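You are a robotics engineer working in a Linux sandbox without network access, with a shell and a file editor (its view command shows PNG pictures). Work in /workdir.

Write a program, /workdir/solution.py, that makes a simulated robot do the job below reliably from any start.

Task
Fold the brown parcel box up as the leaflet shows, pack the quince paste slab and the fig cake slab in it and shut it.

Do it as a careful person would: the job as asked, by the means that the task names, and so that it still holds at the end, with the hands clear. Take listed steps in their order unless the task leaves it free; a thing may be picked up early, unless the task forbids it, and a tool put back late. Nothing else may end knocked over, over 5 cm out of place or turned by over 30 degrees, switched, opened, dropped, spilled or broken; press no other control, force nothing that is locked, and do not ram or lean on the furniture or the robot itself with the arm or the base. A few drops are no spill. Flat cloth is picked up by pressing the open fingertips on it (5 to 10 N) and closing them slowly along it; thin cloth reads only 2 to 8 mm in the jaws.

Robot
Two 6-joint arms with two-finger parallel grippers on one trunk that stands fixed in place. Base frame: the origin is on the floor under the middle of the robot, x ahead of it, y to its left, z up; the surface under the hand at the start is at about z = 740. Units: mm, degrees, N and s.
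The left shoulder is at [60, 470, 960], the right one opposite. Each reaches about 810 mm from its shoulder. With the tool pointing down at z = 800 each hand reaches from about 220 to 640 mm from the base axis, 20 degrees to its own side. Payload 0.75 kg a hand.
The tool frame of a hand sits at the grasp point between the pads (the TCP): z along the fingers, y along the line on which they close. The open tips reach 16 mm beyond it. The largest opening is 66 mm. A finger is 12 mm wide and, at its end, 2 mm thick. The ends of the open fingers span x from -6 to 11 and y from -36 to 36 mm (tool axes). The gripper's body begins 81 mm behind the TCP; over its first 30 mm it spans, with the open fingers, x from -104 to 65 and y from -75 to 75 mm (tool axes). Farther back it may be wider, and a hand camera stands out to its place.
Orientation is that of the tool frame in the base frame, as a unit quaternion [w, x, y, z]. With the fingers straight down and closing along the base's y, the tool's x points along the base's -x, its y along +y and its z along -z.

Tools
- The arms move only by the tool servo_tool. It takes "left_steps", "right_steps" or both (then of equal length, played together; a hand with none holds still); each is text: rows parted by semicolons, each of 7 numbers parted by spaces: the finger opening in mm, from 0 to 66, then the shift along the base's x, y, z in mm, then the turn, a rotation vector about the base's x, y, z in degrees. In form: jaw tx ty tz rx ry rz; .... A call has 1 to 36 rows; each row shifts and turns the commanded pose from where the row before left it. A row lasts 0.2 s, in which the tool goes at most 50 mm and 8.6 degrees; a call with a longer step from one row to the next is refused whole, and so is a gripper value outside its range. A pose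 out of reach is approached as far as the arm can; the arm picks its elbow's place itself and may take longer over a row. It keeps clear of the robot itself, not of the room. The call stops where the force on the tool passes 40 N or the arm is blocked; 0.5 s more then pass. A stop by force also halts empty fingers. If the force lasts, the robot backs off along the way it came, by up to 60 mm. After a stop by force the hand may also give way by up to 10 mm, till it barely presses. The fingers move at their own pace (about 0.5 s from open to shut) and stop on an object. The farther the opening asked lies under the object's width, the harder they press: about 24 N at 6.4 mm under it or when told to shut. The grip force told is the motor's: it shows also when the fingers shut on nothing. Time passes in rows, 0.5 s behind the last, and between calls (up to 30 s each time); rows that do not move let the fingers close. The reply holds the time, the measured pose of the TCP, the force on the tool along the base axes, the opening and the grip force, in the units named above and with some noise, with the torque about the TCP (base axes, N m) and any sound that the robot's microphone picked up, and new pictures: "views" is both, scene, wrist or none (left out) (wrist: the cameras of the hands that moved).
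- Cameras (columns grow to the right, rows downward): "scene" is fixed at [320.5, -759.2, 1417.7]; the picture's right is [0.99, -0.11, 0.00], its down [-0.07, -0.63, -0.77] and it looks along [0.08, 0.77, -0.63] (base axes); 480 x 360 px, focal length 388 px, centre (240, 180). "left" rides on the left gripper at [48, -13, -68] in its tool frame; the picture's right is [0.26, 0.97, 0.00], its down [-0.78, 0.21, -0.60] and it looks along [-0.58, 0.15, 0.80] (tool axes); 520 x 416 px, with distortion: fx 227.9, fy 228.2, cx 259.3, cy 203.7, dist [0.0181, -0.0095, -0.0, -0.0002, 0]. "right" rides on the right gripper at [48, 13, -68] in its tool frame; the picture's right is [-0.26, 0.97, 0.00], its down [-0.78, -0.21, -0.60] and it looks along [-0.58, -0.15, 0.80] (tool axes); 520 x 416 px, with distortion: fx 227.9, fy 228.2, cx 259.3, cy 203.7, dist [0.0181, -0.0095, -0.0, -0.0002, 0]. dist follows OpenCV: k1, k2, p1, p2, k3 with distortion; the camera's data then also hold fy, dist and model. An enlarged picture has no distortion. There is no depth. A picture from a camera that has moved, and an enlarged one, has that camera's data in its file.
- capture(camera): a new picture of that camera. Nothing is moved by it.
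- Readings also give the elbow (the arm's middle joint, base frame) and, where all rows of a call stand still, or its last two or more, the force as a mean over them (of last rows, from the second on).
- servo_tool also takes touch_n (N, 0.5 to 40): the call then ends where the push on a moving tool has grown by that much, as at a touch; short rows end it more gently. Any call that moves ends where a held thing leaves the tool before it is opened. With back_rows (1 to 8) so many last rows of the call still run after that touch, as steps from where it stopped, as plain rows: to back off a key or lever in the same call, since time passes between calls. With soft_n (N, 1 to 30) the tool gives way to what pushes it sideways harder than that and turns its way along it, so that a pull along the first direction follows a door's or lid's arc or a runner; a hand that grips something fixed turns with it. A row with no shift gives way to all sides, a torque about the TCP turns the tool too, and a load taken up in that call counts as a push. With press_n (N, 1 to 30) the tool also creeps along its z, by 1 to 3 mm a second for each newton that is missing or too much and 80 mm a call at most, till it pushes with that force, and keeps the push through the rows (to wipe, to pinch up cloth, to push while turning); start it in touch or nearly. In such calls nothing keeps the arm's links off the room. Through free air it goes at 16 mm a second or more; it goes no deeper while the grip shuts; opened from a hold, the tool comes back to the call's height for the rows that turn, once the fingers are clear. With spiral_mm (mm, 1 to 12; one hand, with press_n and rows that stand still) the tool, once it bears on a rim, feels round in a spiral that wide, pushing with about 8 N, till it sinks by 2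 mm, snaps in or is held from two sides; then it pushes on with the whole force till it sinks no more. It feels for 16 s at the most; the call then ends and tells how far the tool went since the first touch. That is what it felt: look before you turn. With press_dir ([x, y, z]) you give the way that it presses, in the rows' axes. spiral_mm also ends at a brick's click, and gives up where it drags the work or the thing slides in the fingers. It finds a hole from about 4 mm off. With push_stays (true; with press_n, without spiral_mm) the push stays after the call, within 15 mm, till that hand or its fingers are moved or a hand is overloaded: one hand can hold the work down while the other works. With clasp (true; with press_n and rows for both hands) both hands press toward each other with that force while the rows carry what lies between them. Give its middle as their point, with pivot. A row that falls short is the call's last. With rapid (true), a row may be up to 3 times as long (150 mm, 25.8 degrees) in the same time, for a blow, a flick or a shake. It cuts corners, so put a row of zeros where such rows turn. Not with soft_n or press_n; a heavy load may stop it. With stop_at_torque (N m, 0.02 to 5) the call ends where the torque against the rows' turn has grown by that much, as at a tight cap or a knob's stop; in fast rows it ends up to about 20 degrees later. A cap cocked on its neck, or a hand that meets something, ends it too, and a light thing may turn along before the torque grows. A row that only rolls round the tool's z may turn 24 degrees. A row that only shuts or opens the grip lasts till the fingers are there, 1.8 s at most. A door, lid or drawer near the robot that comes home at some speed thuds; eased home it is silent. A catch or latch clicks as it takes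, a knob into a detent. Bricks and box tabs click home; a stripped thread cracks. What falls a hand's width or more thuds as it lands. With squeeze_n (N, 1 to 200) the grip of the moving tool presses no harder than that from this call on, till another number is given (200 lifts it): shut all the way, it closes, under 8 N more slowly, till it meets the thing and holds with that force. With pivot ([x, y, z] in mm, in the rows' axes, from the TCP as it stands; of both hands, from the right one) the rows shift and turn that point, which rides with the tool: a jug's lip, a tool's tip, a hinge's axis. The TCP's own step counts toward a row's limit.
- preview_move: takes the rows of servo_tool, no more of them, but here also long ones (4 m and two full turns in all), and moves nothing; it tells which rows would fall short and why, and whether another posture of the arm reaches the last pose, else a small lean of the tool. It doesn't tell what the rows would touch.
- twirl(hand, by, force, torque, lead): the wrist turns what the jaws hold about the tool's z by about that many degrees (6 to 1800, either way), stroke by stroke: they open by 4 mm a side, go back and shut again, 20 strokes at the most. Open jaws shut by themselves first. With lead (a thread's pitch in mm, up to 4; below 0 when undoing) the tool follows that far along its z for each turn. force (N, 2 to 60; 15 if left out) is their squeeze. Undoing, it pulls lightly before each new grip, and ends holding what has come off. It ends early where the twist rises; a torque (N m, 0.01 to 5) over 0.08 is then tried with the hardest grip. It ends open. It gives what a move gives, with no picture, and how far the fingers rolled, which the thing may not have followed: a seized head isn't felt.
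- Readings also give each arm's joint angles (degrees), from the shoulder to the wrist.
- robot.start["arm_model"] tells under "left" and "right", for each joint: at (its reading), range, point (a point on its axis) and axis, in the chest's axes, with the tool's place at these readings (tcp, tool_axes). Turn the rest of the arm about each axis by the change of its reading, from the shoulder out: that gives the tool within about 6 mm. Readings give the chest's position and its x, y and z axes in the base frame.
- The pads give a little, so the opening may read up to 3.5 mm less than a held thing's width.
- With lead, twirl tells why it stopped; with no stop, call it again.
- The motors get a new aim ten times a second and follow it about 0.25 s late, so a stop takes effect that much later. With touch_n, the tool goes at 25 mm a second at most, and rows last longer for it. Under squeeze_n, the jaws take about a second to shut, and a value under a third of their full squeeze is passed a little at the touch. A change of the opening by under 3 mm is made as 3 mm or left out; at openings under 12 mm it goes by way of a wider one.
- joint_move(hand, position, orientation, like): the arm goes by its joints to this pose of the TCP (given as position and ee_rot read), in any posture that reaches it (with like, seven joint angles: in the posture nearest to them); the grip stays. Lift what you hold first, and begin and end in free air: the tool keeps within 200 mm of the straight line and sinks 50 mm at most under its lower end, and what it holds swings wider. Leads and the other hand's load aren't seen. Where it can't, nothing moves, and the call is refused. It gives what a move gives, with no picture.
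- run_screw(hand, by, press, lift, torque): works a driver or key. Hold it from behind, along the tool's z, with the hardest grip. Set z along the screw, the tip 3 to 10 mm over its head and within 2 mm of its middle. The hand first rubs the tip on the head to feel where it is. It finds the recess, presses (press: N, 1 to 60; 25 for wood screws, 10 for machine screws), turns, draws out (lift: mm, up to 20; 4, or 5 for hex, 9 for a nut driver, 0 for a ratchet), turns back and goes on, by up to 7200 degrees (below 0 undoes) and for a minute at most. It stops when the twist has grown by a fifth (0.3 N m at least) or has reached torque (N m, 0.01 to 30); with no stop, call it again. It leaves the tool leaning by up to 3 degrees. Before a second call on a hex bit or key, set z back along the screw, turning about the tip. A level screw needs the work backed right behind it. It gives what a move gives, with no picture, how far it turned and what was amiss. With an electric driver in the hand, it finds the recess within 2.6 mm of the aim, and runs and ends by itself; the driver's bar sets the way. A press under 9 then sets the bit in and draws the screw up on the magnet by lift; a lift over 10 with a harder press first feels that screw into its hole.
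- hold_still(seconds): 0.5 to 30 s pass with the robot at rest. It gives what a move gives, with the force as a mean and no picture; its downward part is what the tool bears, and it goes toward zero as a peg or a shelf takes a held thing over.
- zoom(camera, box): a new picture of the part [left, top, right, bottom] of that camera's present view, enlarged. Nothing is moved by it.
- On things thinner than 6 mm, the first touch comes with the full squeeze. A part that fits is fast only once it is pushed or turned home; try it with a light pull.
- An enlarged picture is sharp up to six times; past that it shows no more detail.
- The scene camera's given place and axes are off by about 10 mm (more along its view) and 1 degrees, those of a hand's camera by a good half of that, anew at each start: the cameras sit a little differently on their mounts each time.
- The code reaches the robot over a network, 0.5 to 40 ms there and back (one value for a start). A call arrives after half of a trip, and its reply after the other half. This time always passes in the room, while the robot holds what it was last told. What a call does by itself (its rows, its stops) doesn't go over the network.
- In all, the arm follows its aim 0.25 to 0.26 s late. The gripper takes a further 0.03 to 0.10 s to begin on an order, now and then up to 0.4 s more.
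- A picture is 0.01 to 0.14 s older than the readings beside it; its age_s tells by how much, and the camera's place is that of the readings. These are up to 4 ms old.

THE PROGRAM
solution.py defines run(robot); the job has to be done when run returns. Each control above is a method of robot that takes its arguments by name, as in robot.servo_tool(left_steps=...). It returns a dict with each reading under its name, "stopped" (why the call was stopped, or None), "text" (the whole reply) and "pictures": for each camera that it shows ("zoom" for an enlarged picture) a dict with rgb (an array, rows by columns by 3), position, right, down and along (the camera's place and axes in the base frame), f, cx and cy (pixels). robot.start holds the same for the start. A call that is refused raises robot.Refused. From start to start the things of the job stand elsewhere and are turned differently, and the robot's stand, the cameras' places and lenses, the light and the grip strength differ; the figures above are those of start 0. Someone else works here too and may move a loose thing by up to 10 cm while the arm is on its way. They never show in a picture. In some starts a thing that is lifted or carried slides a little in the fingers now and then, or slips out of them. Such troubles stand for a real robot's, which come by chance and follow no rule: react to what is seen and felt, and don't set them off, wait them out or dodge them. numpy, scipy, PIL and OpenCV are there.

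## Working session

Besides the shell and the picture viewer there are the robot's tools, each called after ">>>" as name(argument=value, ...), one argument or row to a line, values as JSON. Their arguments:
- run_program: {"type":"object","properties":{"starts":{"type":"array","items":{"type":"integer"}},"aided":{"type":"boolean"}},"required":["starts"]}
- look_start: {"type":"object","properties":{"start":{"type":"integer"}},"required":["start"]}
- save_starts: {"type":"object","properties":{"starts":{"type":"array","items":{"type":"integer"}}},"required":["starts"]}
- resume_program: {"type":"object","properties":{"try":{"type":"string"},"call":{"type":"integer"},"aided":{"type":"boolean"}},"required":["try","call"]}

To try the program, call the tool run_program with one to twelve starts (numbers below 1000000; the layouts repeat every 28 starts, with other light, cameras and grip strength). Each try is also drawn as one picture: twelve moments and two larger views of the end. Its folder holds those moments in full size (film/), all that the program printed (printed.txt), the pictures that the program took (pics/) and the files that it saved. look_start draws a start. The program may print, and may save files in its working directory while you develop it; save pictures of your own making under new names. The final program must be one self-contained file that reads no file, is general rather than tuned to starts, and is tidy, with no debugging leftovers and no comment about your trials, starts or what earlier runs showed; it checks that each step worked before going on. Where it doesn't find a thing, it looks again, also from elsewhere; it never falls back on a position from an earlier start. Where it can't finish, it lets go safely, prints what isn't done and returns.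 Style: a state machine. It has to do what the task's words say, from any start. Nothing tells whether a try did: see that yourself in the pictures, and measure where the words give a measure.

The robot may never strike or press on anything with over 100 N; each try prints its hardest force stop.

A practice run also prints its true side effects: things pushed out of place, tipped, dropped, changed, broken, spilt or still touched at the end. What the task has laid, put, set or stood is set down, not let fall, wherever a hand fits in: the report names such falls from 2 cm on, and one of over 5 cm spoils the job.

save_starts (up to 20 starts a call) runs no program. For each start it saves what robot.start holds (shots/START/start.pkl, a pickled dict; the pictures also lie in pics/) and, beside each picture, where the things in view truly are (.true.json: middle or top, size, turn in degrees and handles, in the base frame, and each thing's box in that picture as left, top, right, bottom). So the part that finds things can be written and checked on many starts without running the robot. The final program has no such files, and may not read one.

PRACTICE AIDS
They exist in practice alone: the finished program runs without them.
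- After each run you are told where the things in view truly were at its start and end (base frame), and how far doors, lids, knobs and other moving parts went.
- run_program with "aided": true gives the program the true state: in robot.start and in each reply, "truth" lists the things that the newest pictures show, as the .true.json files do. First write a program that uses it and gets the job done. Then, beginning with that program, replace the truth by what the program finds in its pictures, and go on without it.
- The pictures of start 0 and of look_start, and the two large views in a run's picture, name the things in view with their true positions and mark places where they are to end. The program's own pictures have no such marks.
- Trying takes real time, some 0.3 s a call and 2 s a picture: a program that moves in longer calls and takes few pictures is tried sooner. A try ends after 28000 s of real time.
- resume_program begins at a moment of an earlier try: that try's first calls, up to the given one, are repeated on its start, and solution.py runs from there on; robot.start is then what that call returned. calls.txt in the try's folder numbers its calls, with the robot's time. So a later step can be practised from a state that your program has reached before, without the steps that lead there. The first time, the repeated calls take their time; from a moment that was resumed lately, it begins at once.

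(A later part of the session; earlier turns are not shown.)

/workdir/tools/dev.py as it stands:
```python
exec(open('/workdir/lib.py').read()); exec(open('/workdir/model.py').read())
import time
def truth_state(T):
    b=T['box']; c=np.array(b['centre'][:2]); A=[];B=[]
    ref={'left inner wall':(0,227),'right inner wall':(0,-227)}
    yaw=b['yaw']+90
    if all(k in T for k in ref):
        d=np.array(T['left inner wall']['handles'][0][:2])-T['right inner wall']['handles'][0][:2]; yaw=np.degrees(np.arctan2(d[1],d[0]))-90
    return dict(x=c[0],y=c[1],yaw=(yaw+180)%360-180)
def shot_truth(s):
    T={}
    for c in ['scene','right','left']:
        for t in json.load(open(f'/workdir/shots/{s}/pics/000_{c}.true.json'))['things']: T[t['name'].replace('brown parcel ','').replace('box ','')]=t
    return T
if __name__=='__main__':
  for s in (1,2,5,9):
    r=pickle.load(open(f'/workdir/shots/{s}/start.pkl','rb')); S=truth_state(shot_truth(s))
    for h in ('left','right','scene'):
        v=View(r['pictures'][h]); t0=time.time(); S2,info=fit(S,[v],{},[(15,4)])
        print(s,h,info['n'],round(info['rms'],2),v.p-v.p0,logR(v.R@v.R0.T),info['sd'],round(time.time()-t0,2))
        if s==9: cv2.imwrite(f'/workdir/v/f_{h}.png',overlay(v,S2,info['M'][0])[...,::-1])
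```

```bash
cd /workdir && cat exp.py && python3 tools/dry.py | grep -v '^ \.' | head -40
```

```text
def run(robot):
    job=load_state(Job,robot,STATE); rig=job.rig
    job.hands['right'].sync(); job.bear_down('right',12); peek(job,'right','hold')
    job.lift_side('left'); job.look(['left'],{'left outer':10,'left inner':10}); snap(job,'lifted'); save_state(job,'lifted')
    job.roll_side('left'); snap(job,'rolled'); save_state(job,'rolled')
```

```bash
cd /workdir && cat src/e_job.py
```

```text
# ---------------------------------------------------------------- the job

def lean(hand, toward_u=0.0, outward=0.0, spin=0.0):
    """Tool axes pointing down, the wrist leaning ahead and to its own side; at spin 0 the camera faces the robot."""
    s = SIDE[hand]
    back = np.array([sind(toward_u), s * sind(outward), np.sqrt(1 - sind(toward_u) ** 2 - sind(outward) ** 2)])
    return frame(-back, x=[-cosd(spin), s * sind(spin), 0])


def astride(inward, R, jaw=66):
    """From the outer fingertip to the middle between the tips."""
    return jaw / 2 * np.sign(R[:, 1] @ inward) * R[:, 1]


class Fold:
    """A panel that turns up from the table about a level crease."""

    def __init__(self, crease, inward, length):
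        self.crease, self.inward, self.length = crease, inward, length

    def at(self, angle, radius=None, side=0):
        """Point in the panel (side 0) or on its outer face (side 1), at its edge unless a radius is given."""
        radial = sind(angle) * UP - cosd(angle) * self.inward
        outer = -cosd(angle) * UP - sind(angle) * self.inward
        return self.crease + (self.length if radius is None else radius) * radial + side * CARD / 2 * outer


STILL = (None,)
SURVEY = (((-50, 150, 250), (0, 0, 0)), ((-10, 150, 150), (0, 20, 0)), ((50, 160, 120), (20, 38, 0)),
          ((30, 150, 120), (10, 25, 50)), ((60, 150, 140), (0, 0, 95)), ((60, 150, 150), (-22, 0, 45)),
          ((0, 150, 150), (0, 10, -40)), ((-30, 190, 240), (0, 0, 10)))


class Job:
    def __init__(self, robot):
        self.rig = Rig(robot)
        self.hands = self.rig.hands
        self.box = None

    def survey(self):
        """Look at the flat blank from several sides and calibrate the arms and cameras on it."""
        rig = self.rig
        views = [rig.view(c, rig.reply['pictures'][c]) for c in (*HANDS, 'scene')]
        box = search_blank(views)
        box, _, _ = fit_box(box, views, {'x': 30, 'y': 30, 'yaw': 5}, (12, 2.5), (30, 24, 16, 10))
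        kept = []
        for (dx, dy, z), angles in SURVEY:
            rig.move({h: [([box['x'] + dx, box['y'] + SIDE[h] * dy, TABLE + z], lean(h, *angles), 66), STILL, STILL]
                      for h in HANDS}, mm=40, deg=7.5, free=True, views='wrist')
            kept += [rig.view(h, rig.reply['pictures'][h]) for h in HANDS]
        kept.append(rig.view('scene'))
        counts = [fit_box(box, [v], {}, (15, 4), (36, 30, 24, 16, 10, 6, 4, 3))[2] for v in kept]
        print(counts)  # DEV
        self.box, worst = rig.calibrate(box, [v for v, n in zip(kept, counts) if n > 60])
        print('worst', worst)  # DEV
        return kept

    # -- places and simple moves

    @property
    def axes(self):
        return rotv([0, 0, self.box['yaw']])

    def at(self, u, v, z):
        return self.axes @ [u, v, z] + [self.box['x'], self.box['y'], TABLE]

    def on_panel(self, name, u, v, z, **angles):
        """Room place of a point of the flat blank, and the panel's turn, with some creases at other angles."""
        R, t = placed({**self.box, **angles})[name]
        return R @ [u, v, z] + t, R

    def lean(self, name, *angles):
        return self.axes @ lean(name, *angles)

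    def way_to(self, name, tip, R, jaw, height):
        """Way points up to a height over the table, across, and down to a pose; a long spin goes the way the wrist can."""
        hand = self.hands[name]
        start, end = (np.r_[p[:2], max(p[2], TABLE + height)] for p in (hand.aim, tip))
        first, last = ((np.degrees(np.arctan2(SIDE[name] * Q[1, 0], -Q[0, 0])) + 115) % 360 - 115 for Q in (hand.R, R))
        middle = [((start + end) / 2, lean(name, 0, 10, (first + last) / 2))] if abs(last - first) > 120 else []
        return [(start,), *middle, (end, R, jaw), (tip,), STILL]

    def travel(self, name, tip, R, jaw, height=110):
        self.rig.move({name: self.way_to(name, tip, R, jaw, height)}, mm=40, deg=8, free=True, squeeze_n=200)

    def hold(self, name, u, v, R, force=10, height=110):
        """Pin the card to the table with the shut fingertips."""
        self.travel(name, self.at(u, v, 18), R, 0, height)
        self.rig.move({name: [(self.at(u, v, CARD + 1), R)]}, mm=6)
        self.bear_down(name, force)

    def bear_down(self, name, force):
        """Press straight down and keep pressing. The soft arm has to be sent partly toward its shoulder for that."""
        hand = self.hands[name]
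        home = unit((hand.arm.points[0] - hand.tip) * [1, 1, 0])
        self.rig.move({name: [STILL] * 4}, press_n=force, press_dir=unit(0.55 * home - UP).tolist(), push_stays=True)

    def lift_off(self, *names, height=80):
        for name in names:
            self.hands[name].sync()
        self.rig.move({name: [(self.hands[name].aim + 15 * UP,), (self.hands[name].aim + height * UP,)] for name in names},
                      mm=20, free=True)

    def drag(self, goal):
        """Slide the blank to a new place under both hands."""
        rig, start = self.rig, dict(self.box)
        press = {'press_n': 3, 'press_dir': [0, 0, -1]}

        def both(z):
            return {h: (self.at(-10, SIDE[h] * 122, z), lean(h, 0, 3, 15), 0) for h in HANDS}

        rig.move({h: self.way_to(h, *both(18)[h], 110) for h in HANDS}, free=True, squeeze_n=200)
        rig.move({h: [both(CARD + 1)[h]] for h in HANDS}, mm=6)
        rig.move({h: [STILL] * 3 for h in HANDS}, **press)
        landed = {h: hand.tip - hand.aim for h, hand in self.hands.items()}
        ways = {h: [] for h in HANDS}
        steps = int(2 + max(np.hypot(goal['x'] - start['x'], goal['y'] - start['y']) / 8, abs(goal['yaw'] - start['yaw']) / 2.5))
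        for part in np.linspace(0, 1, steps)[1:]:
            self.box = {**start, **{key: start[key] + part * (goal[key] - start[key]) for key in goal}}
            for h in HANDS:
                ways[h].append(both(CARD + 1)[h])
        rig.move(ways, **press)
        print('   lag', *[hand.tip - hand.aim - landed[h] for h, hand in self.hands.items()])  # DEV
        rig.move({h: [(hand.aim - (hand.tip - hand.aim - landed[h]) * [1, 1, 0],), STILL] for h, hand in self.hands.items()}, **press)
        self.lift_off(*HANDS, height=140)

    def scoop(self, name, fold, R, angle=50, jaw=66, height=90):
        """Give a flat panel a first bend: the outer finger lands beside its edge, the grip keeps it pressed on the
        edge, and the hand lifts it round its crease."""
        rig, hand = self.rig, self.hands[name]
        shift = astride(fold.inward, R, jaw) + (5 * abs(R[2, 0]) - CARD / 2 + 0.3) * UP
        start = fold.at(0) + shift - 4 * fold.inward
        self.travel(name, start + 15 * UP, R, jaw, height)
        rig.move({name: [(start + 4 * UP, R), STILL]}, mm=5, free=True)
        rig.move({name: [(start, R)]}, mm=2)
        print('   down', self.axes.T @ (hand.tip - hand.aim), hand.force)  # DEV
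        rig.move({name: [(None, None, 0), STILL]}, squeeze_n=4)
        finger = hand.tip - astride(fold.inward, R, hand.opening)
        print('   in', self.axes.T @ (finger - fold.at(0)), hand.force, hand.opening, rig.reply[name + '_gripper_force'])  # DEV
        shift = start - fold.at(0)
        rig.move({name: [(fold.at(a) + shift + 3 * fold.inward * min(1, a / 8),) for a in (1, 2, 4, 8, *range(14, angle + 1, 6))]}, mm=8)
        print('   up', self.axes.T @ (hand.tip - hand.aim), hand.force, hand.opening)  # DEV
        rig.move({name: [(None, None, jaw), STILL, (hand.aim - 12 * fold.inward + 30 * UP,), STILL]}, free=True)

    def fold_over(self, name, fold, R, rest, peak, depth=15):
        """Get the outer finger under a bent panel's edge, push the panel round to the peak and ease it back."""
        rig, hand, along = self.rig, self.hands[name], R[:, 2]
        flush = np.degrees(np.arctan2(-along[2], along @ fold.inward))
        first = min(depth, (fold.at(rest, side=1)[2] - TABLE - 4) / -along[2])

        def place(a, gap=0.0, height=0.0, jaw=None):
            deep = np.interp(a, [rest + 15, max(flush, rest + 16)], [first, depth])
            finger = fold.at(a, side=1) + deep * along if a < flush else fold.at(a, fold.length - deep, 1)
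            jaw = jaw or np.interp(a, [80, 120], [66, 32])
            return finger + astride(fold.inward, R, jaw) - gap * fold.inward + height * UP, R, jaw

        rig.move({name: [place(rest, 13, 55), place(rest, 13, 8), STILL]}, free=True)
        way = [place(rest, 13), place(rest, 3)]
        way += [place(a, np.interp(a, [rest, rest + 40], [3, 0])) for a in np.arange(rest + 5, peak - 4, 8)]
        rig.move({name: way + [place(peak), STILL]}, mm=9, squeeze_n=10)
        peek(self, name, 'peak')  # DEV
        way = [place(a, jaw=32) for a in np.arange(peak - 10, 84, -14)]
        rig.move({name: way + [place(82, jaw=32), place(82, 0, 30, 32), place(82, 10, 60), STILL]}, mm=15, free=True)

    def ear_grip(self, name, angle, lean, spin):
        """Pose that pinches a back ear near its tip, with the back wall at that angle."""
        tip, _ = self.on_panel(f'{name} back ear', 71, SIDE[name] * 133, CARD / 2, back=angle)
        return tip, self.lean(name, lean, 0, spin)

    def raise_back(self, name, spin, last_lean, lean=18):
        """Pinch that hand's back ear and turn the back wall up by it."""
        rig, start = self.rig, self.box.get('back', 0)
        tip, R = self.ear_grip(name, start, lean, spin)
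        self.travel(name, tip - 45 * R[:, 2], R, 36, 130)
        rig.move({name: [(tip, R), STILL]}, mm=15)
        rig.move({name: [(None, None, 0), STILL]}, squeeze_n=22)
        peek(self, name, 'pinched')  # DEV
        self.box[f'{name} back ear'] = 90
        way = []
        for a in np.linspace(start, 92, 16)[1:]:
            tip, R = self.ear_grip(name, a, max(last_lean, lean - 1.2 * (a - start)), spin)
            way.append((tip - np.interp(a, [start + 15, 92], [0, 10]) * UP, R))
        rig.move({name: way[:8]}); peek(self, name, 'half')  # DEV
        rig.move({name: way[8:] + [STILL]})
        self.box['back'] = 92
        peek(self, name, 'raised')  # DEV

    def fork(self, name, spin):
        """Poses that fork a side wall, by the place of the outer fingertip: on the table's side or on the outer wall."""
        s = SIDE[name]

        def pose(v, z, tilt, jaw):
            R = self.lean(name, 0 if spin == 0 else np.interp(tilt, [10, 25], [-8, 0]), tilt, spin and np.interp(tilt, [12, 25], [180, 165]))
            return self.at(-15, s * v, z) + astride(self.axes @ [0, -s, 0], R, jaw), R, jaw

        def on_wall(angle, radius, tilt, jaw):
            return pose(98.2 + radius * cosd(angle) + 1.5 * sind(angle), 1.5 + radius * sind(angle) - 1.5 * cosd(angle), tilt, jaw)

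        return pose, on_wall

    def lift_side(self, name, peak=78):
        """Pinch the standing inner wall and draw the outer wall up by it."""
        rig, s = self.rig, SIDE[name]

        def grip(a):
            tilt = -np.interp(a, [0, 30, peak], [0, 22, 32])
            crease, _ = self.on_panel(f'{name} top', -15, s * 170, CARD / 2, **{f'{name} outer': a})
            R = self.lean(name, 0, tilt, 180)
            return crease - 42 * R[:, 2], R

        tip, R = grip(0)
        self.travel(name, tip + 40 * UP, R, 36, 120)
        rig.move({name: [(tip, R), STILL]}, mm=15)
        rig.move({name: [(None, None, 0), STILL]}, squeeze_n=20)
        peek(self, name, 'pinched')  # DEV
        rig.move({name: [grip(a) for a in np.linspace(0, peak, 14)[1:]] + [STILL]})
        peek(self, name, 'lifted')  # DEV
        rest = 0.6 * (peak - 10)
        rig.move({name: [grip(a) for a in np.linspace(peak, rest, 7)[1:]] + [STILL]})
        peek(self, name, 'eased')  # DEV
        tip, R = grip(rest)
        rig.move({name: [(None, None, 30), STILL, (tip - 45 * R[:, 2],), STILL]}, free=True)
        self.box[f'{name} outer'] = rest

    def roll_side(self, name):
        pose, on_wall = self.fork(name, 180)
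        a = self.box[name + ' outer']
        tip, R, jaw = on_wall(a, 56, 25, 55)
        self.travel(name, tip + self.axes @ [0, SIDE[name] * 35, 25], R, jaw, 150)
        self.rig.move({name: [(tip + self.axes @ [0, SIDE[name] * 18, 0],)] + [on_wall(b, 56, 25, 55) for b in np.linspace(a, 91, 9)] + [STILL]}, mm=10)
        peek(self, name, 'upright')  # DEV
        self.rig.move({name: [on_wall(91, r, t, j) for r, t, j in ((42, 25, 58), (32, 20, 58), (27, 12, 55), (24, 5, 42))] + [STILL]}, mm=5, deg=3)
        peek(self, name, 'half')  # DEV
        self.rig.move({name: [on_wall(91, r, t, j) for r, t, j in ((23, 3, 36), (22, 2, 30), (21, 0, 24), (21, 0, 18), (21, 0, 12))] + [STILL]}, mm=5, deg=3)
        peek(self, name, 'down')  # DEV
        self.rig.move({name: [(None, None, 0), STILL]}, squeeze_n=20)
        peek(self, name, 'pinch')  # DEV

    def look(self, cameras=HANDS, free=None, spread=6):
        """Update the box's place, and the creases named in free, from new pictures."""
        views = [self.rig.view(c) for c in cameras]
        free = {'x': spread, 'y': spread, 'yaw': spread / 3, **(free or {})}
        box, left_over, count = fit_box(self.box, views, free, (0.7, 0.25))
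        print('   look', count, ' '.join(f'{short(k)}={box[k]:.1f}~{left_over[k]:.1f}' for k in free), truth_line())  # DEV
        for v in views:  # DEV
            cv2.imwrite(f'o{self.rig.robot.n:03d}_{v.camera}.jpg', overlay(v, box)[..., ::-1])  # DEV
        self.box = box
        return left_over
```

>>> resume_program(
  try="040_start0",
  call=125,
  aided=true,
)

```text
start 0: the program ran to its end; ended at 245 s after 23 calls; force stops 2, the hardest at 44 N; side effects: sweet box right back ear is still touched; sweet box left inner is still touched; picture: runs/042_start0/film.png
truly, at the start (base frame, mm): brown parcel box middle [331.0, 38.0, 741.0], turned -89.0 degrees; quince paste slab middle [463.0, 295.0, 750.0], turned -106.0 degrees; brown parcel box inside top [335.0, 38.0, 743.0], turned -89.0 degrees; fig cake slab middle [377.0, -335.0, 750.0], turned -114.0 degrees; brown parcel box left back ear middle [416.0, 160.0, 741.0], turned to 0.0 degrees (shut 90.0, open 0.0); brown parcel box right wall top middle [334.0, -129.0, 741.0], turned to 0.0 degrees (shut 90.0, open 0.0); brown parcel box right inner wall middle [335.0, -164.0, 741.0], turned to 0.0 degrees (shut 90.0, open 0.0); brown parcel box left wall top middle [327.0, 205.0, 741.0], turned to 0.0 degrees (shut 90.0, open 0.0); brown parcel box left inner wall middle [326.0, 240.0, 741.0], turned to 0.0 degrees (shut 90.0, open 0.0); brown parcel box right outer wall middle [334.0, -93.0, 741.0], turned to -0.0 degrees (shut 90.0, open 0.0); brown parcel box left outer wall middle [328.0, 169.0, 741.0], turned to -0.0 degrees (shut 90.0, open 0.0); brown parcel box right front ear middle [246.0, -84.0, 741.0], turned to -0.0 degrees (shut 90.0, open 0.0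); brown parcel box left lid wing middle [505.0, 153.0, 741.0], turned to 0.0 degrees (shut 90.0, open 0.0); brown parcel box right back ear middle [421.0, -80.0, 741.0], turned to 0.0 degrees (shut 90.0, open 0.0); brown parcel box left front ear middle [241.0, 156.0, 741.0], turned to -0.0 degrees (shut 90.0, open 0.0); brown parcel box back wall middle [420.0, 40.0, 741.0], turned to -0.0 degrees (shut 90.0, open 0.0)
truly, at the end (base frame, mm): brown parcel box middle [360.0, -13.0, 741.0], turned -89.0 degrees; quince paste slab middle [463.0, 295.0, 750.0], turned -106.0 degrees; fig cake slab middle [377.0, -335.0, 750.0], turned -114.0 degrees; brown parcel box left inner wall middle [359.0, 62.0, 838.0], turned to 26.1 degrees (shut 90.0, open 0.0); brown parcel box right back ear middle [393.0, -107.0, 772.0], turned to 90.7 degrees (shut 90.0, open 0.0); brown parcel box right outer wall middle [363.0, -144.0, 742.0], turned to 0.4 degrees (shut 90.0, open 0.0); brown parcel box left wall top middle [358.0, 83.0, 810.0], turned to 12.9 degrees (shut 90.0, open 0.0); brown parcel box right wall top middle [364.0, -180.0, 742.0], turned to 0.0 degrees (shut 90.0, open 0.0); brown parcel box left lid wing middle [414.0, 99.0, 862.0], turned to -4.0 degrees (shut 90.0, open 0.0); brown parcel box left outer wall middle [358.0, 85.0, 774.0], turned to 90.4 degrees (shut 90.0, open 0.0); brown parcel box left back ear middle [389.0, 82.0, 772.0], turned to 90.7 degrees (shut 90.0, open 0.0); brown parcel box lid middle [415.0, -12.0, 861.0], turned to -2.2 degrees (shut 90.0, open 0.0); brown parcel box right front ear middle [275.0, -135.0, 743.0], turned to 1.3 degrees (shut 90.0, open 0.0); brown parcel box back wall middle [416.0, -12.0, 774.0], turned to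 91.7 degrees (shut 90.0, open 0.0); brown parcel box right inner wall middle [365.0, -216.0, 742.0], turned to 0.0 degrees (shut 90.0, open 0.0); brown parcel box right lid wing middle [418.0, -123.0, 862.0], turned to 0.0 degrees (shut 90.0, open 0.0)
truly, parts that move: brown parcel box left back ear turns from 90 (shut) to 0 (open) degrees: 0 at the start, 0 to 94.8 on the way, 90.7 at the end; brown parcel box right wall top turns from 90 (shut) to 0 (open) degrees: 0 at the start, 0 to 0 on the way, 0 at the end; brown parcel box right inner wall turns from 90 (shut) to 0 (open) degrees: 0 at the start, 0 to 0 on the way, 0 at the end; brown parcel box left wall top turns from 90 (shut) to 0 (open) degrees: 0 at the start, 0 to 13 on the way, 12.9 at the end; brown parcel box left inner wall turns from 90 (shut) to 0 (open) degrees: 0 at the start, 0 to 80.8 on the way, 26.1 at the end; brown parcel box right outer wall turns from 90 (shut) to 0 (open) degrees: -0 at the start, -0 to 0.8 on the way, 0.4 at the end; brown parcel box left outer wall turns from 90 (shut) to 0 (open) degrees: -0 at the start, -0 to 90.4 on the way, 90.4 at the end; brown parcel box right front ear turns from 90 (shut) to 0 (open) degrees: -0 at the start, -0 to 1.4 on the way, 1.3 at the end
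#127 hold [ 0.1  0.1 -0.1] [ 2. -0. 20.] 2.0 T[356,-6,741 y1 t0] back=92 li=81 lt=9 rbe=90
#131 pinched [-3.6  0.2 -1.1] [-1.  1.  2.] 2.0 T[356,-6,741 y2 t0] back=92 lbe=85 li=80 lt=9 rbe=90
#133 lifted [ 0.4 -0.6 -1.9] [-9. 14.  2.] 2.1 T[358,-6,741 y0 t0] back=92 lbe=89 li=40 lo=79 lt=7 lw=-4 lid=-2 rbe=88
#135 eased [ 1.2  1.6 -3. ] [ 5. -8. -1.] 2.0 T[358,-6,741 y0 t0] back=92 lbe=89 li=70 lo=39 lt=7 rbe=89
   look 51 x=359.9~1.9 y=-4.1~1.7 yaw=0.4~0.5 lo=39.8~3.1 li=83.0~2.4 T[358,-6,741 y0 t0] back=92 lbe=89 li=70 lo=36 lt=7 rbe=89
#138 lifted T[358,-6,741 y0 t0] back=92 lbe=89 li=70 lo=36 lt=7 rbe=89 r:e[-0.3 -1.1 -0.3]F[-0. -1. 17.]
#141 upright [ 3.2 -4.5 15.7] [-7. 10. 19.] 54.5 T[361,-11,741 y0 t0] back=92 lbe=90 li=28 lo=89 lw=-7 lid=-3 rbe=90
NOTE stopped in row 5 (left hand): the force on the tool passed its limit at 44 N (the readings are from after the stop); the commanded pose is now the measured one ['stopped in row 5 (left hand): the force on the tool passed its limit at 44 N (the readings are from after the stop); the commanded pose is now the mea']
#143 half [0. 0. 0.] [ 2. -1.  0.] 65.9 T[361,-12,741 y0 t0] back=92 lbe=93 li=31 lo=90 lt=9 lw=-5 lid=-3 rbe=90
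NOTE stopped in row 14 (left hand): the force on the tool passed its limit at 40 N (the readings are from after the stop); the commanded pose is now the measured one ['stopped in row 14 (left hand): the force on the tool passed its limit at 40 N (the readings are from after the stop); the commanded pose is now the me']
#145 down [0. 0. 0.] [ 2. -3.  6.] 41.2 T[360,-13,741 y1 t0] back=92 lbe=90 li=30 lo=90 lt=13 lw=-4 lid=-2 rbe=90
#147 pinch [ 1.  -0.   3.3] [-2.  2.  9.] 36.0 T[360,-13,741 y1 t0] back=92 lbe=91 li=26 lo=90 lt=13 lw=-4 lid=-2 rbe=91
#148 rolled T[360,-13,741 y1 t0] back=92 lbe=91 li=26 lo=90 lt=13 lw=-4 lid=-2 rbe=91 l:e[ 1.  -0.   3.3]F[-2.  2.  9.] r:e[ 0.2 -0.3  0. ]F[-2. -2.  4.]
```

```bash
cd /workdir && ls runs/042_start0 runs/042_start0/pics | head -80; cat tools/sheet.py; cat src/dev.py
```

```text
runs/042_start0:
calls.txt
film
film.png
o137_left.jpg
pics
printed.txt
solution.py
state_138_lifted.pkl
state_148_rolled.pkl

runs/042_start0/pics:
158_zoom.json
158_zoom.png
160_right.json
160_right.png
164_left.json
164_left.png
167_left.json
167_left.png
169_left.json
169_left.png
171_left.json
171_left.png
172_zoom.json
172_zoom.png
175_left.json
175_left.png
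177_left.json
177_left.png
180_left.json
180_left.png
182_left.json
182_left.png
183_zoom.json
183_zoom.png
import sys,glob
from PIL import Image,ImageDraw
def sheet(fs,out,n=3,w=520,h=416,rot=False):
    W=Image.new('RGB',(w*n,h*((len(fs)+n-1)//n)))
    for i,f in enumerate(fs):
        im=Image.open(f).convert('RGB')
        if rot: im=im.rotate(180)
        s=min(w/im.width,h/im.height)
        if abs(s-1)>0.1: im=im.resize((int(im.width*s),int(im.height*s)),Image.LANCZOS)
        ImageDraw.Draw(im).text((3,3),f.split('/')[-1][:-4],fill=(255,255,0))
        W.paste(im,(w*(i%n),h*(i//n)))
    W.save(out)
if __name__=='__main__':
    import argparse
    p=argparse.ArgumentParser();p.add_argument('fs',nargs='+');p.add_argument('-o',default='v/a.png');p.add_argument('-n',type=int,default=3);p.add_argument('-w',type=int,default=520);p.add_argument('-r',action='store_true')
    a=p.parse_args(); sheet(a.fs,a.o,a.n,a.w,int(a.w*0.8),a.r)
import pickle, base64, sys
np.set_printoptions(precision=1,suppress=True,linewidth=220)
TRUTH={}; FRESH={}
RENAME={'front wall':'front','back wall':'back','tuck flap':'flap'}
def tname(n):
    n=n.replace('brown parcel box ','').replace('brown parcel ','').replace('lid wing','wing').replace('wall top','top').replace('outer wall','outer').replace('inner wall','inner')
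    return RENAME.get(n,n)
def note_truth(reply):
    d={tname(t['name']):t for t in reply.get('truth',[])}; FRESH.update(d); TRUTH.update(d)
def short(n): return ''.join(w[0] for w in n.split()) if ' ' in n else n
def truth_line():
    if 'box' not in TRUTH: return ''
    b=TRUTH['box']; s=f"T[{b['centre'][0]:.0f},{b['centre'][1]:.0f},{b['centre'][2]:.0f} y{b['yaw']+90:.0f} t{b['tilt']:.0f}] "+' '.join(f"{short(n)}={t['now']:.0f}" for n,t in sorted(FRESH.items()) if 'now' in t and abs(t['now'])>1.5)
    FRESH.clear(); return s
def true_box():
    b=TRUTH['box']; return {'x':b['centre'][0],'y':b['centre'][1],'yaw':b['yaw']+90,**{n:t['now'] for n,t in TRUTH.items() if 'now' in t}}
WARNED={}; LOG=[]
def watch(hand,q,miss,tip):
    if miss>1: kind='REACH'
    elif np.abs(q-hand.q).max()>25 or abs(q[4])<11: kind='SINGULAR'
    else: return
    if not WARNED.get((kind,hand.name)): print(kind,hand.name,tip,round(miss,1),q.round(0))
    WARNED[kind,hand.name]=True
def remark(rig):
    WARNED.clear(); note_truth(rig.reply)
    LOG.append({n:(h.joints,h.q+h.lag,h.force,np.array(rig.reply[n+'_torque']),h.lag) for n,h in rig.hands.items()})
    extra=[l for l in rig.reply['text'].split('chest axes')[1].split('\n')[1:] if not l.startswith('stops so far') and l.strip()]
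    if extra or rig.reply['stopped']: print('NOTE',rig.reply['stopped'],[e[:150] for e in extra])
def overlay(v,S,k=2):
    im=cv2.resize(v.rgb,None,fx=k,fy=k,interpolation=cv2.INTER_CUBIC); T=placed(S)
    for n in NAMES:
        xy,z=v.project(outline(T,n,3))
        if z.min()>10: cv2.polylines(im,[np.round(((xy+.5)*k-.5)*8).astype(np.int32)],True,(0,255,0),1,cv2.LINE_AA,3)
    if hasattr(v,'matches'):
        for p in v.matches[2]: cv2.circle(im,tuple(np.round((p+.5)*k-.5).astype(int)),1,(255,0,255),-1)
    return im
class Counted:
    """Counts the robot calls, so that a saved state can be paired with a call number."""
    def __init__(s,robot,n=0): s._r=robot; s.n=n
    def __getattr__(s,k):
        a=getattr(s._r,k)
        if k in('start','Refused'): return a
        def f(*x,**kw):
            s.n+=1; return a(*x,**kw)
        return f
def save_state(job,tag):
    rig=job.rig; r,rep=rig.robot,rig.reply; rig.robot=None; rig.reply=None
    d={k:v for k,v in job.__dict__.items() if k not in('rig','hands','robot')}
    hands={n:{k:v for k,v in h.__dict__.items() if k!='arm'} for n,h in rig.hands.items()}
    arms={n:h.arm.__dict__ for n,h in rig.hands.items()}
    pickle.dump((d,hands,arms,{k:v for k,v in rig.__dict__.items() if k not in('hands','robot','reply')},dict(TRUTH),r.n),open(f'state_{r.n}_{tag}.pkl','wb'))
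    rig.robot,rig.reply=r,rep
def load_state(cls,robot,blob):
    d,hands,arms,rigd,T,n=pickle.loads(base64.b64decode(blob)); TRUTH.update(T)
    job=cls.__new__(cls); job.__dict__.update(d); rig=Rig.__new__(Rig); rig.__dict__.update(rigd); rig.robot=Counted(robot,n); rig.reply=robot.start; rig.hands={}
    for name in HANDS:
        h=Hand.__new__(Hand); h.__dict__.update(hands[name]); h.arm=Arm.__new__(Arm); h.arm.__dict__.update(arms[name]); rig.hands[name]=h
    job.rig=rig; job.hands=rig.hands
    for h in rig.hands.values(): h.read(robot.start)
    return job

def snap(job,tag='',w=230,at=None):
    rig=job.rig
    if not hasattr(rig,'cam'):
        v=rig.view('scene'); rig.cam=(v.R,v.p,v.f,v.centre)
    R,p,f,c=rig.cam; l=((np.array([job.box['x']+20,job.box['y'],790.]) if at is None else at)-p)@R; u,v=c+f*l[:2]/l[2]; k=w*f/l[2]
    r=rig.robot.zoom(camera='scene',box=[int(max(0,u-k)),int(max(0,v-.75*k)),int(min(480,u+k)),int(min(360,v+.75*k))]); note_truth(r)
    print(f"#{rig.robot.n} {tag}",truth_line(),' '.join(f"{n[0]}:e{h.tip-h.aim}F{h.force.round(0)}" for n,h in job.hands.items() if np.abs(h.tip-h.aim).max()>0.01))
def peek(job,name,tag=''):
    job.rig.view(name); h=job.hands[name]; print(f'#{job.rig.robot.n}',tag,job.axes.T@(h.tip-h.aim),h.force.round(0),h.opening,truth_line())
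```

View /workdir/runs/042_start0/film.png

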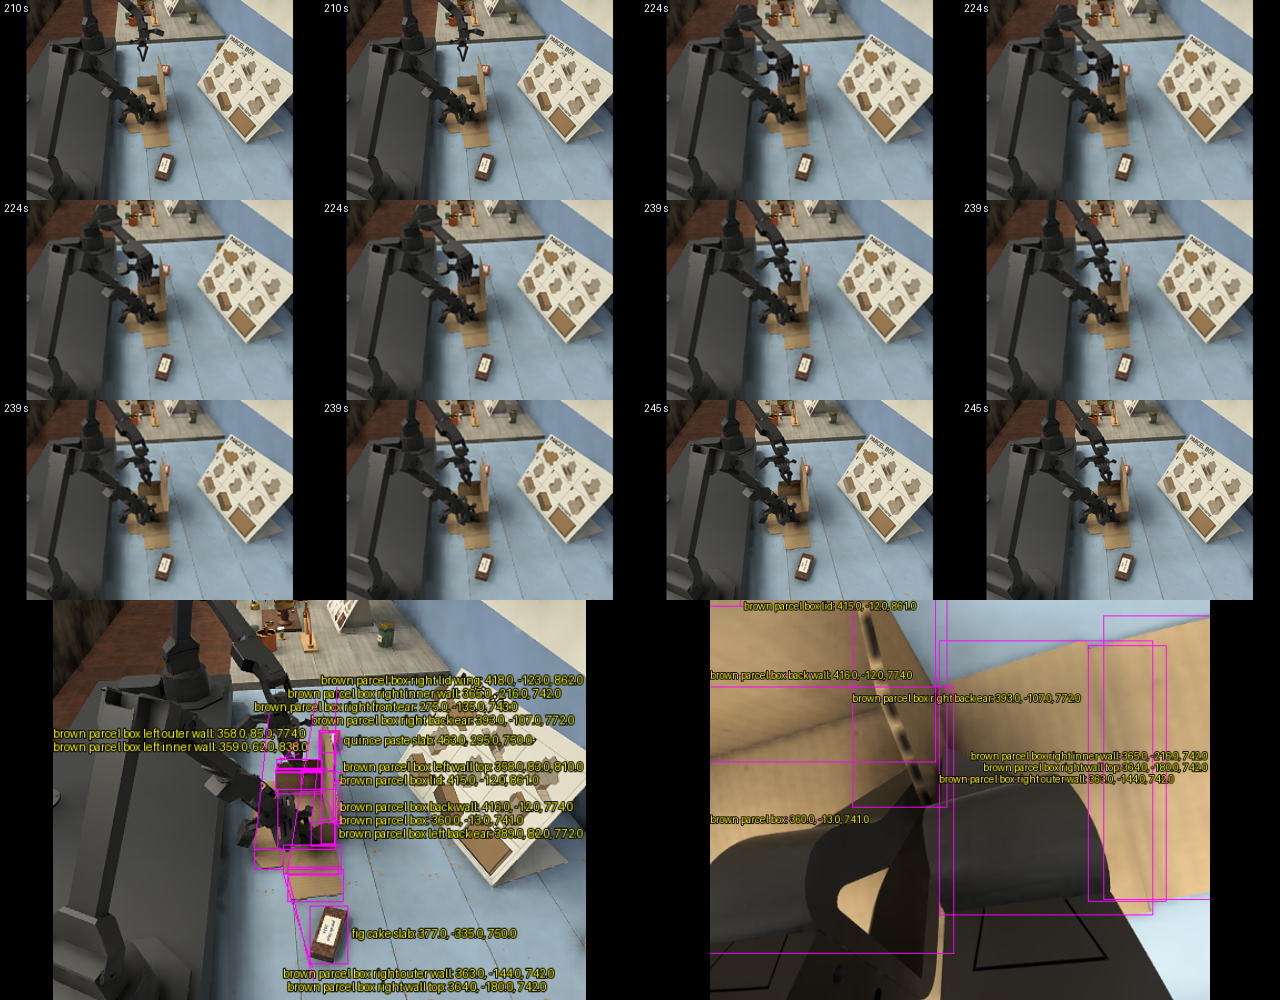

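```bash
cd /workdir && P=runs/042_start0/pics; python3 tools/sheet.py $P/167_left.png $P/171_left.png $P/175_left.png $P/177_left.png $P/180_left.png $P/183_zoom.png
```

```text
(no output)
```

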